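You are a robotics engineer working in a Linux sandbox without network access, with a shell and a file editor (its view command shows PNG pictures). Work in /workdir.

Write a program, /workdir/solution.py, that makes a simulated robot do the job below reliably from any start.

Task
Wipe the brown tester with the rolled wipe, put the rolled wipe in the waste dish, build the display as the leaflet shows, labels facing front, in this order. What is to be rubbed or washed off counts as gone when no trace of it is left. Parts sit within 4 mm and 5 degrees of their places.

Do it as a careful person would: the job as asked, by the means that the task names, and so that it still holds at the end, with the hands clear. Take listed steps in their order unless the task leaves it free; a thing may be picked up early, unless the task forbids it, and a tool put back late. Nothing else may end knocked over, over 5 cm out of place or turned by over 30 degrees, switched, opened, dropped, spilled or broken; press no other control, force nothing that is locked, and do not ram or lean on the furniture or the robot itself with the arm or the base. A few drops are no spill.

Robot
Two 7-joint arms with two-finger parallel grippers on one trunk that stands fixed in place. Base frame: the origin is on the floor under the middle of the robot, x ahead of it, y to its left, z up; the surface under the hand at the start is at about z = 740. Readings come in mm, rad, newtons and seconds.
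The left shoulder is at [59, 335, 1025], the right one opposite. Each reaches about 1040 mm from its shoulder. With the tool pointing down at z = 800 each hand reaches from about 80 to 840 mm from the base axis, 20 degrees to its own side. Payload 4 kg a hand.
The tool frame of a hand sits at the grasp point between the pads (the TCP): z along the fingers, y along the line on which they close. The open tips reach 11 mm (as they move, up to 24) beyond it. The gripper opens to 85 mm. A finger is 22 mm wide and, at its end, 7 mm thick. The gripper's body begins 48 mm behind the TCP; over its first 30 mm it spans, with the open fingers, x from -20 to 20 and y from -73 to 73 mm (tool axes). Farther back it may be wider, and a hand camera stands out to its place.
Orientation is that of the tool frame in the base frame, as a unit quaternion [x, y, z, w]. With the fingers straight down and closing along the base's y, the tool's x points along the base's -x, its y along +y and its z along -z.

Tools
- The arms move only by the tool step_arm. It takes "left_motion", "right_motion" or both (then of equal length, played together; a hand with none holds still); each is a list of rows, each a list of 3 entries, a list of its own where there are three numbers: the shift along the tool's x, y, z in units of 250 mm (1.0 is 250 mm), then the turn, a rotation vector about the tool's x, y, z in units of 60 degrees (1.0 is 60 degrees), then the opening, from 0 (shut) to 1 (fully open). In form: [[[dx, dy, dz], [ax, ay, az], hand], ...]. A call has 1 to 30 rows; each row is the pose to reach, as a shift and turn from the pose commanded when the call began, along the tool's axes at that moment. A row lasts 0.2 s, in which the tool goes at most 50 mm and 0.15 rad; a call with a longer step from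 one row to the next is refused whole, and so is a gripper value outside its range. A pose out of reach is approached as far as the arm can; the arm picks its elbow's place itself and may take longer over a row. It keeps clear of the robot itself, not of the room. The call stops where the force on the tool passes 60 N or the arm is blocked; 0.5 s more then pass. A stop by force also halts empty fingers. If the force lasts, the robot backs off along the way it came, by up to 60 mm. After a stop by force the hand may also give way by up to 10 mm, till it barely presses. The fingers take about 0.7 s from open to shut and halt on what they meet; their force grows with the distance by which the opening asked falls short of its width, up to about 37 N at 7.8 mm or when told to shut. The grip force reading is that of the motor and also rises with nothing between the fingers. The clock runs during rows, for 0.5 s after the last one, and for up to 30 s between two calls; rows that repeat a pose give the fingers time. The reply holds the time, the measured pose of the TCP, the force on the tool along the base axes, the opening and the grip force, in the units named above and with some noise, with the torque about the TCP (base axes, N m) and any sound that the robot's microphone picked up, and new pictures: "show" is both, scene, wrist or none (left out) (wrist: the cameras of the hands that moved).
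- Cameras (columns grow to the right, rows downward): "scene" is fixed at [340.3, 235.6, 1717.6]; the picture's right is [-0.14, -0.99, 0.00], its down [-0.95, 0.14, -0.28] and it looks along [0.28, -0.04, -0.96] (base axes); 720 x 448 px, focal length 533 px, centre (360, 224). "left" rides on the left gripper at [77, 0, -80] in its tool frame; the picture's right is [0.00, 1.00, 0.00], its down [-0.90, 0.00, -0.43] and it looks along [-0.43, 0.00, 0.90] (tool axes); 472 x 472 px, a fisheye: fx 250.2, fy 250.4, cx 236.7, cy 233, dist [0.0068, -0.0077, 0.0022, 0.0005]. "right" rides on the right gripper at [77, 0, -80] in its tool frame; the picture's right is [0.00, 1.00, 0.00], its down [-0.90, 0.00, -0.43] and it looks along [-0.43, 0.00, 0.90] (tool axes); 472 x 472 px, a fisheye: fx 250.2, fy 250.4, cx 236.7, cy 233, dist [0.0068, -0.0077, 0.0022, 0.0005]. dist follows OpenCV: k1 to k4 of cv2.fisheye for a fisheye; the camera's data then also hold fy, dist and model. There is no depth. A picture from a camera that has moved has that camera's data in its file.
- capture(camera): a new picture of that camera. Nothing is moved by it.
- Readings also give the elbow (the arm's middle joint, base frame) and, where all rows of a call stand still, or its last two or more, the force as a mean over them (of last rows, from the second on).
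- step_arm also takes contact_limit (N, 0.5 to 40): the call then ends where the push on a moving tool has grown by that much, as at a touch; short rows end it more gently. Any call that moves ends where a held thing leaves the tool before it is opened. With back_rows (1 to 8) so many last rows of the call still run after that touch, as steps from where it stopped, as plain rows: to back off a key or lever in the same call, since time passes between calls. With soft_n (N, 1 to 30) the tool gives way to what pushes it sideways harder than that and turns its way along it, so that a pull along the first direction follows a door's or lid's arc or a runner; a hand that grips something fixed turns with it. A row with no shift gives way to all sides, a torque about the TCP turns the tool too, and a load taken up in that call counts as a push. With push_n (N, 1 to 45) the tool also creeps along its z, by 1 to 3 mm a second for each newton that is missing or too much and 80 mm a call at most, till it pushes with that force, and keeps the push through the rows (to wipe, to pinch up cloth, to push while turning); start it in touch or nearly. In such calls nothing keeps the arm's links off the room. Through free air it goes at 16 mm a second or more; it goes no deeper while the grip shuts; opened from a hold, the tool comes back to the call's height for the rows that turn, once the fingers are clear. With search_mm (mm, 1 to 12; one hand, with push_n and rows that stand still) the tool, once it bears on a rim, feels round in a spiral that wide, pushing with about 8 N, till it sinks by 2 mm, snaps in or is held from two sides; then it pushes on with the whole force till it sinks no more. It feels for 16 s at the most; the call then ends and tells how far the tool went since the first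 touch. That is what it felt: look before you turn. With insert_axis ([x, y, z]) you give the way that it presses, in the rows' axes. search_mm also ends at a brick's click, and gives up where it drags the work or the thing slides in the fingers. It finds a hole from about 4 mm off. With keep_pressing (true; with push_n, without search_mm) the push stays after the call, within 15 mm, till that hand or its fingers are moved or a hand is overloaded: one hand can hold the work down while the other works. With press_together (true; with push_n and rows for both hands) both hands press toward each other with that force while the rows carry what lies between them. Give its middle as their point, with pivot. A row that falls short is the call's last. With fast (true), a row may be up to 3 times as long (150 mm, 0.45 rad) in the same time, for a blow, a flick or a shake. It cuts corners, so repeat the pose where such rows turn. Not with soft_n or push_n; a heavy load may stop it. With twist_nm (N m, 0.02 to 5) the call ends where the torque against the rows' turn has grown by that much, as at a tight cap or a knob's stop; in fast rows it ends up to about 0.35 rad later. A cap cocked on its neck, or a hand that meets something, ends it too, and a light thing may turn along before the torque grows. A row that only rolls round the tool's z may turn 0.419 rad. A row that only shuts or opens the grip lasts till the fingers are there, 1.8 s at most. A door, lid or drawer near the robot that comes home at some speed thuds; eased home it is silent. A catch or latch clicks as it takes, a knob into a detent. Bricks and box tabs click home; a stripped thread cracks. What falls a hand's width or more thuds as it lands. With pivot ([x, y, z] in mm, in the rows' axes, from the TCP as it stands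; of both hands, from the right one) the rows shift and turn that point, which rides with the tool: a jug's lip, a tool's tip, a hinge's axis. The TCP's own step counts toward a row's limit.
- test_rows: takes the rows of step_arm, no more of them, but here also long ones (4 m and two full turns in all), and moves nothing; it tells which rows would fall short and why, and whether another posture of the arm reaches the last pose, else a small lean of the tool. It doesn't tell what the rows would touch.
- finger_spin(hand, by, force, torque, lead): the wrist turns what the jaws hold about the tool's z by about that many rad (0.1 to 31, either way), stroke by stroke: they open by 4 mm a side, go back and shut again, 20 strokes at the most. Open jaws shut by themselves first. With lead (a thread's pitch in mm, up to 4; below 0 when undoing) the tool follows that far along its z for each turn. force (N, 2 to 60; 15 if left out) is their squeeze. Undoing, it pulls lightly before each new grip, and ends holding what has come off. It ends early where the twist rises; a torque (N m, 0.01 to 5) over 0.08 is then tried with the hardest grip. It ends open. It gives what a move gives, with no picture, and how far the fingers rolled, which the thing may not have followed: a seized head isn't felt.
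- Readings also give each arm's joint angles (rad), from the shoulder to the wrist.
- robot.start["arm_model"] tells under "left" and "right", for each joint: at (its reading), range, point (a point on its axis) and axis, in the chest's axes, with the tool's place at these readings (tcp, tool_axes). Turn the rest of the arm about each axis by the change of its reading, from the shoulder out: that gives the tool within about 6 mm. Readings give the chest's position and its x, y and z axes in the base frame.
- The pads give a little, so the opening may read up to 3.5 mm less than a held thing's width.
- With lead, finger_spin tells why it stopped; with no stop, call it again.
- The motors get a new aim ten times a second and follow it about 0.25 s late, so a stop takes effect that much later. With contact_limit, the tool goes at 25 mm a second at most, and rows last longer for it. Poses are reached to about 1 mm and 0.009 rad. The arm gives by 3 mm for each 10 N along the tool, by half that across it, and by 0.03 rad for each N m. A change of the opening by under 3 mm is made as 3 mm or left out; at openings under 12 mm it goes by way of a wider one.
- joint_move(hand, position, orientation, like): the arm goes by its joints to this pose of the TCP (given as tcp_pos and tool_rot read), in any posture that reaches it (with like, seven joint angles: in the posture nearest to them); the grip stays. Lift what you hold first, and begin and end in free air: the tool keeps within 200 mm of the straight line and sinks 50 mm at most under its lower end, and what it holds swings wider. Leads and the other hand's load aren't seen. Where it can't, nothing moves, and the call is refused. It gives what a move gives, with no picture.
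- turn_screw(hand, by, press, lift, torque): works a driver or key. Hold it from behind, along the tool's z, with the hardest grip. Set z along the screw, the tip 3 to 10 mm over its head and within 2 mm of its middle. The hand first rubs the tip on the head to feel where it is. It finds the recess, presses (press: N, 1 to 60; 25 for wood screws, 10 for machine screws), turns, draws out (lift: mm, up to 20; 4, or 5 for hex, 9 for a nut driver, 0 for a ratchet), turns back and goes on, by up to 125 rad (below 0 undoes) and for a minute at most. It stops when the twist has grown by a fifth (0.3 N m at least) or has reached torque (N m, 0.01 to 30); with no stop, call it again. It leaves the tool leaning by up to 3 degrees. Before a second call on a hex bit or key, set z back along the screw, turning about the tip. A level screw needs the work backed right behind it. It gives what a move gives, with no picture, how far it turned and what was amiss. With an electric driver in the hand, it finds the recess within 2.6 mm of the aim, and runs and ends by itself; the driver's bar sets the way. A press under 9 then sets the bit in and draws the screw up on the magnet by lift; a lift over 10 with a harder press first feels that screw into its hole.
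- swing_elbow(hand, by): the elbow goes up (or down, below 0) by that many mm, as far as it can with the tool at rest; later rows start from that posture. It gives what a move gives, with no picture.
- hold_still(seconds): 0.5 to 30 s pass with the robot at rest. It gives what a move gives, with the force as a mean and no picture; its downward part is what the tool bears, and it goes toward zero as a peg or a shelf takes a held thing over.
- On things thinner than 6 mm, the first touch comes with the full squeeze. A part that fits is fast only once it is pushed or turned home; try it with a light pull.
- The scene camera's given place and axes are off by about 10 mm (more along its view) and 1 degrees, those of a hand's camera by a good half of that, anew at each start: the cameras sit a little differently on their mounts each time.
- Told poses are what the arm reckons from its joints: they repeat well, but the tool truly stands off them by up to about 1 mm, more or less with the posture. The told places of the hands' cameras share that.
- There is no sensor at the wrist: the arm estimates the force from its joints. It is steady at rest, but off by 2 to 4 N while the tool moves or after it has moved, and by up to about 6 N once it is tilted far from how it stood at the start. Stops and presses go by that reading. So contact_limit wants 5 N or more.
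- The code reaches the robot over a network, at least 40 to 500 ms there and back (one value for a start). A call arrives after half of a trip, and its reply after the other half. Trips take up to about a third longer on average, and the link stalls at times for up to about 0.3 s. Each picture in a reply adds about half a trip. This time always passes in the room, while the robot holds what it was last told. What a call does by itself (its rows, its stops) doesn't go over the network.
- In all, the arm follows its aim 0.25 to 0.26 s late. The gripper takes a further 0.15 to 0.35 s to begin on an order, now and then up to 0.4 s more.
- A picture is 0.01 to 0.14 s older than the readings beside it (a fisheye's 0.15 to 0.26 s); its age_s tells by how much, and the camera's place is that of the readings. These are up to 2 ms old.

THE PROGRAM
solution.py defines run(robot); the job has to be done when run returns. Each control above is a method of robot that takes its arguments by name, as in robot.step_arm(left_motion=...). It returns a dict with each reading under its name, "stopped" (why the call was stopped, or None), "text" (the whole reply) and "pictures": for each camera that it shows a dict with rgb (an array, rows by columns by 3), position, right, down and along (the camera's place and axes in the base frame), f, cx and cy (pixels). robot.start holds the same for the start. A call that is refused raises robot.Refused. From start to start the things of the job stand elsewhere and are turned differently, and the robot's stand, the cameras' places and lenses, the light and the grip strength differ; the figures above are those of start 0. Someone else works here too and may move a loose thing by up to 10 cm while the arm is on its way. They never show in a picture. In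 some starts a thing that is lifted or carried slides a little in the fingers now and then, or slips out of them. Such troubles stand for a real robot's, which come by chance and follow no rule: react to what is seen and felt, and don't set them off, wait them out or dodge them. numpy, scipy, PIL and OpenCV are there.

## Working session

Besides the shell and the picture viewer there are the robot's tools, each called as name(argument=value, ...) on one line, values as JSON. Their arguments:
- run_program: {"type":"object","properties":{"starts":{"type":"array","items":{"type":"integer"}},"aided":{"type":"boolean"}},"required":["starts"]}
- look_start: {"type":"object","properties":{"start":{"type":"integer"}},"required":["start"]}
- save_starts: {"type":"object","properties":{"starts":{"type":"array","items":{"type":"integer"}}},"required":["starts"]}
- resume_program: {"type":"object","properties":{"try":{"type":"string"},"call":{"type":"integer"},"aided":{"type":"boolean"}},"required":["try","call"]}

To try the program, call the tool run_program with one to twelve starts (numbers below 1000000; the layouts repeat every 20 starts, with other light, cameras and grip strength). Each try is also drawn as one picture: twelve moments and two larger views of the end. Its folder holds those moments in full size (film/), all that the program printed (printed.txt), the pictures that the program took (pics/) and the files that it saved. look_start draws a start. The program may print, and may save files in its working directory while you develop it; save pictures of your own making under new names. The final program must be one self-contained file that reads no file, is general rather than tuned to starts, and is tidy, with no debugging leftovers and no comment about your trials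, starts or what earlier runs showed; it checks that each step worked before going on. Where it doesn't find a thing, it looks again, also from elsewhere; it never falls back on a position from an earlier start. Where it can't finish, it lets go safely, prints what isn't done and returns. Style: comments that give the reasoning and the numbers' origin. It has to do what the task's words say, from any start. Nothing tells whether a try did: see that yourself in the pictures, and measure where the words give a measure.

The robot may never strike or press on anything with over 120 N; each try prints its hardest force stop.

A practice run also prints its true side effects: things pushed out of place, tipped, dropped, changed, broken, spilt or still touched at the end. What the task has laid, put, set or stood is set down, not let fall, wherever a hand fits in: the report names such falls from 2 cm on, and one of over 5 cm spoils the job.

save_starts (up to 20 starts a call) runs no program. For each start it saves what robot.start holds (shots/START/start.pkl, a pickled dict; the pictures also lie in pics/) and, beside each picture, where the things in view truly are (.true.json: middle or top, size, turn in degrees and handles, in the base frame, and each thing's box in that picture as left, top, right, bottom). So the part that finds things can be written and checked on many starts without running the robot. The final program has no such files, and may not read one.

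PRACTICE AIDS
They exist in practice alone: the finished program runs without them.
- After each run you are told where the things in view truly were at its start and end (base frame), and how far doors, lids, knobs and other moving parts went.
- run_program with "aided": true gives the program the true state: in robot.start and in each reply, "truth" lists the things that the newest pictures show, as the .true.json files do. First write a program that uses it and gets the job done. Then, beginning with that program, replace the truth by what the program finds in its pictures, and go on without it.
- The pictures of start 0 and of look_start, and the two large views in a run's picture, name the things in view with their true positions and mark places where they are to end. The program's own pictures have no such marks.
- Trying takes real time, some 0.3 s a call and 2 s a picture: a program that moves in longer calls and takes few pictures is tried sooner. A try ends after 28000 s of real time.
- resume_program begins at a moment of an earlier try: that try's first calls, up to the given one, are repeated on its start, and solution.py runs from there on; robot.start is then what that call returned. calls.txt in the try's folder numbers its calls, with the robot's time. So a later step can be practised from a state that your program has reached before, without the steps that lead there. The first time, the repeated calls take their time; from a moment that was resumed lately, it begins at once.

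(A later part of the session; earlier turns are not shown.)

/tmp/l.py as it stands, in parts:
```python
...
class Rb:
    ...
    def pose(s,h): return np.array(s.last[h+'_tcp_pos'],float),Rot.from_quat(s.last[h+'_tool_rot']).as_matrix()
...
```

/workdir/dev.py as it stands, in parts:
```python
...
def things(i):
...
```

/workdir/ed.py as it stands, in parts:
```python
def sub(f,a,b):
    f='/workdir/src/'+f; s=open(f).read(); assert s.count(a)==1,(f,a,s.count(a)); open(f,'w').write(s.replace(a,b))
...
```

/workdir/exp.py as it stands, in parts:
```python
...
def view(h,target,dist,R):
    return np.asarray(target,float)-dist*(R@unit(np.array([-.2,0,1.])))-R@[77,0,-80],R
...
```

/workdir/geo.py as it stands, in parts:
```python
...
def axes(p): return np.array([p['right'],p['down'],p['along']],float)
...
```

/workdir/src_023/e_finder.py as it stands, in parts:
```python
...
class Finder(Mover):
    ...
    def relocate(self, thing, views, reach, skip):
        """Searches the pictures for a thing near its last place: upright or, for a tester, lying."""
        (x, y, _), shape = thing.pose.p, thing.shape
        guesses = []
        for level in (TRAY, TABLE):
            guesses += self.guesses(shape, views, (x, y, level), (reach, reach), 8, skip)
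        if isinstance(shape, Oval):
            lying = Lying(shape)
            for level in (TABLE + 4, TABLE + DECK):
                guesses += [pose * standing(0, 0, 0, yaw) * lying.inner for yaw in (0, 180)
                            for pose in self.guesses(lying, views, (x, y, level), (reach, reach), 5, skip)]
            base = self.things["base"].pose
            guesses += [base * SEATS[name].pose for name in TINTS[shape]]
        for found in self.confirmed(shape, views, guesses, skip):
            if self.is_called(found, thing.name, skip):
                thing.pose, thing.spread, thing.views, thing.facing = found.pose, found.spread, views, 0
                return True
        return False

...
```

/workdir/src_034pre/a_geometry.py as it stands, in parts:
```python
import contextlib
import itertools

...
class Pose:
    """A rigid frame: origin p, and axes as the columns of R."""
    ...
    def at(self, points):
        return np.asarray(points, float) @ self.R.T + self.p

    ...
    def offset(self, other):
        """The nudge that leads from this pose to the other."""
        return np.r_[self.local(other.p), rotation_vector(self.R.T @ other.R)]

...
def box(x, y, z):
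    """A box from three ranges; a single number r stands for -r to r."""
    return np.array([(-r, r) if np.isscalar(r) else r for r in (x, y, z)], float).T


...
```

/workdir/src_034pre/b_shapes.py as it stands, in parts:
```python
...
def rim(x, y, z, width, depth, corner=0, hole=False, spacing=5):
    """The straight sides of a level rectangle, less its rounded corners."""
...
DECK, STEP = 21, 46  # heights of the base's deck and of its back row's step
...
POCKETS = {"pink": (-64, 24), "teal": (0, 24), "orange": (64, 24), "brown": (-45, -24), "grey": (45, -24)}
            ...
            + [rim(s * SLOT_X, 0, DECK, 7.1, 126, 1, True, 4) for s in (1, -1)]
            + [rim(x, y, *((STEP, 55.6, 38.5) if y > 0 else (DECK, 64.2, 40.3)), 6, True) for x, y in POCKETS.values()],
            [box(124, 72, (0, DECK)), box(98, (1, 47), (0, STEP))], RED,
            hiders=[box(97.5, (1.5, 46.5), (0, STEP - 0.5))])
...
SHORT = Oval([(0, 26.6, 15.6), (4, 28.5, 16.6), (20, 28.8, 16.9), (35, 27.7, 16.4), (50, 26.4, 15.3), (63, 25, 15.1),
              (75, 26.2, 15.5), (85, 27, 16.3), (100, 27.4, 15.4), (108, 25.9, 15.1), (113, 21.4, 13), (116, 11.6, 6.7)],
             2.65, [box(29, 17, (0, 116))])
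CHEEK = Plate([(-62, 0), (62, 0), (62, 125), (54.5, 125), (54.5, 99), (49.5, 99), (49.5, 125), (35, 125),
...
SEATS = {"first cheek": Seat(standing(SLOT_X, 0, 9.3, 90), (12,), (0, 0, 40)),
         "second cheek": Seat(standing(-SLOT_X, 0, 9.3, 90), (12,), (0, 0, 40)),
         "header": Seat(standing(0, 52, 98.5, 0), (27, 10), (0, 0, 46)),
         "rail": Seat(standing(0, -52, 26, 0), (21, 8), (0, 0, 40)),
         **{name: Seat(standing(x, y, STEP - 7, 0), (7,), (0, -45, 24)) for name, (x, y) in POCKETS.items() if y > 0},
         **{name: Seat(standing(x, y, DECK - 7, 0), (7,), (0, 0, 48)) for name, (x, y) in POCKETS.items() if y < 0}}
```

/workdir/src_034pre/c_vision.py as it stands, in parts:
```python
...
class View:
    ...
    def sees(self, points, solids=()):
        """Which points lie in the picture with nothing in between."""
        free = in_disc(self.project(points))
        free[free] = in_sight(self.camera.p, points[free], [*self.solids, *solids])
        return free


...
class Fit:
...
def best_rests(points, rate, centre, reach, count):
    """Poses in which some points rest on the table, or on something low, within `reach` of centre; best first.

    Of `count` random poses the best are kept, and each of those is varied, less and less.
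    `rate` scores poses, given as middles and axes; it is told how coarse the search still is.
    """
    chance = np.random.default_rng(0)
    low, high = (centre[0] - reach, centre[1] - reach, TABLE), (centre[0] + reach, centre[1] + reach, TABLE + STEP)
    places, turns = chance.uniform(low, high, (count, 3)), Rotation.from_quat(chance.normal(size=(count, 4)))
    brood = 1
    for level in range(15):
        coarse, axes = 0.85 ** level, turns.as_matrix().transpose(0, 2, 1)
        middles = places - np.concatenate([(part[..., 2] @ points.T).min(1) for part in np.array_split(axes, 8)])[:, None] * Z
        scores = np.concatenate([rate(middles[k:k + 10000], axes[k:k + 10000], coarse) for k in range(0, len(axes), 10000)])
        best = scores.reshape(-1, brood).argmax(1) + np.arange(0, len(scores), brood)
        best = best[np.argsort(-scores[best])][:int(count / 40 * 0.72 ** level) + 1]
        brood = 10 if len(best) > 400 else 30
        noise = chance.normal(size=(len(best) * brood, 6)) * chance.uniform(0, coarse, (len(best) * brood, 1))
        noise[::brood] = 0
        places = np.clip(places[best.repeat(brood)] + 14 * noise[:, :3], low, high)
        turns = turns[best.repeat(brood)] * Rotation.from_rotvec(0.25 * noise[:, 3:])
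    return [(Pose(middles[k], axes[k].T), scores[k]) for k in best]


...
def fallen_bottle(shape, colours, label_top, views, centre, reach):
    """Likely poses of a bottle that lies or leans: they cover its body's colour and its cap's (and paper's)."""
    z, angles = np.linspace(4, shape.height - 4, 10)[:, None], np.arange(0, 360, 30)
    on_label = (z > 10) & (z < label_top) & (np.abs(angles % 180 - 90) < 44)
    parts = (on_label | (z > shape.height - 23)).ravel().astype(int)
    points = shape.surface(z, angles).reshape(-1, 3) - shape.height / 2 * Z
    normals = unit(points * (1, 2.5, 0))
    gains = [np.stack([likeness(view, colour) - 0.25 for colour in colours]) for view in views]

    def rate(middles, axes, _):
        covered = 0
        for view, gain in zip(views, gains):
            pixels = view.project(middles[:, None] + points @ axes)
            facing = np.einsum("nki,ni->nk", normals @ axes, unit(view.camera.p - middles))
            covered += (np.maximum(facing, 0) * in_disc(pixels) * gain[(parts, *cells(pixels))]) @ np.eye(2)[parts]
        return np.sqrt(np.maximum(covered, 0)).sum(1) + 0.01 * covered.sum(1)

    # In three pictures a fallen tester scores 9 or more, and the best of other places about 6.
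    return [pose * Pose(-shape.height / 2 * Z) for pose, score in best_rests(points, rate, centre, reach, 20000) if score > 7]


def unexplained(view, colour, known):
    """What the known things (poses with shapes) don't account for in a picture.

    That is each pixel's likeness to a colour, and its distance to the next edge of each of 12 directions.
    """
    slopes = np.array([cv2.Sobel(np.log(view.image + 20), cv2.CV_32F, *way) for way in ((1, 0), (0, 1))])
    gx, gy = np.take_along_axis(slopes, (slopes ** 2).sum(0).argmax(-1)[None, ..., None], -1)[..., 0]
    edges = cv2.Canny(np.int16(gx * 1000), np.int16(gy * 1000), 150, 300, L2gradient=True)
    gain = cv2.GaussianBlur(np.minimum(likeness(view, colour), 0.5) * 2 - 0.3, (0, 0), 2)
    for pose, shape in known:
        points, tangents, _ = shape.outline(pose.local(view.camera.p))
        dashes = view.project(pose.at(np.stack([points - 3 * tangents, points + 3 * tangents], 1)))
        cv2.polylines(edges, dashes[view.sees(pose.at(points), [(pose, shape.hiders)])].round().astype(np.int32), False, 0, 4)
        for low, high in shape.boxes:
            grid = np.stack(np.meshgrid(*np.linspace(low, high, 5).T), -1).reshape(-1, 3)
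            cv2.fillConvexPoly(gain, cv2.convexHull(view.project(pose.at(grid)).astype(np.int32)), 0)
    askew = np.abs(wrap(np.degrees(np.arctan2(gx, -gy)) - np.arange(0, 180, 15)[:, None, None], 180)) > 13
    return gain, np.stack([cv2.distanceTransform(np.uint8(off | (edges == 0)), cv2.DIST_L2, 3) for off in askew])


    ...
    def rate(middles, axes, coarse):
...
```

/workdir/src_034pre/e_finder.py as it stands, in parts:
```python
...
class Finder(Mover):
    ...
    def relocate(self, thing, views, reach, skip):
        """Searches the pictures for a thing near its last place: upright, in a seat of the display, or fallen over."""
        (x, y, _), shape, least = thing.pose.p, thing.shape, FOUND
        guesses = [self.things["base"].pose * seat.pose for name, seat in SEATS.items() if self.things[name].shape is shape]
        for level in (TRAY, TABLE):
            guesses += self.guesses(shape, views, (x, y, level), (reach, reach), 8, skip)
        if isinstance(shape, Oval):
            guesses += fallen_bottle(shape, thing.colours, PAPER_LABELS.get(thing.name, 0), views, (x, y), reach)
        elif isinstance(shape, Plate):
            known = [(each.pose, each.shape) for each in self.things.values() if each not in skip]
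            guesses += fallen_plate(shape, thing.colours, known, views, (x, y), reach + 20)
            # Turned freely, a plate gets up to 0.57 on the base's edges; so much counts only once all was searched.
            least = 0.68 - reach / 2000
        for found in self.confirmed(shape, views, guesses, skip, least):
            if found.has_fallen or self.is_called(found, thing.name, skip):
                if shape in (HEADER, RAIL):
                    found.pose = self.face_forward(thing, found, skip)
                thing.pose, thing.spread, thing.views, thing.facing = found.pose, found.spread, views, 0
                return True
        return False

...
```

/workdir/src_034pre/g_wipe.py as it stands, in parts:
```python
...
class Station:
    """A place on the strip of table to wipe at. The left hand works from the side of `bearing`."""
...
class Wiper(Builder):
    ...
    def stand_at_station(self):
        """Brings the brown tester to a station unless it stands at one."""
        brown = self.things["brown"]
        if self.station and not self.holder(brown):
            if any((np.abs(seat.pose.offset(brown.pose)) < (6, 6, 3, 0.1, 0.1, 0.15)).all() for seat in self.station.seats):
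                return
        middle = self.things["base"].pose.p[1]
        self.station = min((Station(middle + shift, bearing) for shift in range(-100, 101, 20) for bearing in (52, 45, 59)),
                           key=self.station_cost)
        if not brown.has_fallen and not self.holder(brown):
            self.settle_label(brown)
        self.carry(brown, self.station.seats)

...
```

```bash
cd /workdir; python3 - <<'E'
from ed import *
sub('b_shapes.py','''              (75, 26.2, 15.5), (85, 27, 16.3), (100, 27.4, 15.4), (108, 25.9, 15.1), (113, 21.4, 13), (116, 11.6, 6.7)],
             2.65, [box(29, 17, (0, 116))])''','''              (75, 26.2, 15.5), (85, 27, 16.3), (100, 27.4, 15.4), (108, 25.9, 15.1), (113, 21.4, 13),
              (116, 11.6, 6.7)], 2.65, [box(29, 17, (0, 116))])''')
sub('b_shapes.py','''            + [rim(x, y, *((STEP, 55.6, 38.5) if y > 0 else (DECK, 64.2, 40.3)), 6, True) for x, y in POCKETS.values()],''','''            + [rim(x, y, *((STEP, 55.6, 38.5) if y > 0 else (DECK, 64.2, 40.3)), 6, True)
               for x, y in POCKETS.values()],''')
sub('c_vision.py','''        middles = places - np.concatenate([(part[..., 2] @ points.T).min(1) for part in np.array_split(axes, 8)])[:, None] * Z
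        scores = np.concatenate([rate(middles[k:k + 10000], axes[k:k + 10000], coarse) for k in range(0, len(axes), 10000)])
''','''        batches = [slice(k, k + 10000) for k in range(0, len(axes), 10000)]  # to spare the memory
        middles = places - np.concatenate([(axes[batch, :, 2] @ points.T).min(1) for batch in batches])[:, None] * Z
        scores = np.concatenate([rate(middles[batch], axes[batch], coarse) for batch in batches])
''')
sub('c_vision.py','''    return [pose * Pose(-shape.height / 2 * Z) for pose, score in best_rests(points, rate, centre, reach, 20000) if score > 7]''','''    rests = best_rests(points, rate, centre, reach, 20000)
    return [pose * Pose(-shape.height / 2 * Z) for pose, score in rests if score > 7]''')
sub('c_vision.py','''        cv2.polylines(edges, dashes[view.sees(pose.at(points), [(pose, shape.hiders)])].round().astype(np.int32), False, 0, 4)
''','''        seen = view.sees(pose.at(points), [(pose, shape.hiders)])
        cv2.polylines(edges, dashes[seen].round().astype(np.int32), False, 0, 4)
''')
sub('e_finder.py','''        guesses = [self.things["base"].pose * seat.pose for name, seat in SEATS.items() if self.things[name].shape is shape]
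''','''        base = self.things["base"].pose
        guesses = [base * seat.pose for name, seat in SEATS.items() if self.things[name].shape is shape]
''')
sub('g_wipe.py','''            if any((np.abs(seat.pose.offset(brown.pose)) < (6, 6, 3, 0.1, 0.1, 0.15)).all() for seat in self.station.seats):
                return
        middle = self.things["base"].pose.p[1]
        self.station = min((Station(middle + shift, bearing) for shift in range(-100, 101, 20) for bearing in (52, 45, 59)),
                           key=self.station_cost)
''','''            offsets = np.abs([seat.pose.offset(brown.pose) for seat in self.station.seats])
            if (offsets < (6, 6, 3, 0.1, 0.1, 0.15)).all(1).any():
                return
        middle = self.things["base"].pose.p[1]
        stations = [Station(middle + shift, bearing) for shift in range(-100, 101, 20) for bearing in (52, 45, 59)]
        self.station = min(stations, key=self.station_cost)
''')
sub('a_geometry.py','import contextlib\n','''"""Wipes the brown tester, throws the wipe away and builds the leaflet's display.

The things are found by fitting their shapes to the hand cameras' pictures. Each part
is looked at before it is gripped, again in the fingers, and once more where it stands.
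A step that goes wrong raises Trouble, upon which the robot looks round and tries again.
"""

import contextlib
''')
E
awk 'length>120{print FILENAME": "FNR": "length}' src/[a-h]_*.py; ./mk.sh src/y_fake.txt
```

```text
2155 solution.py
```

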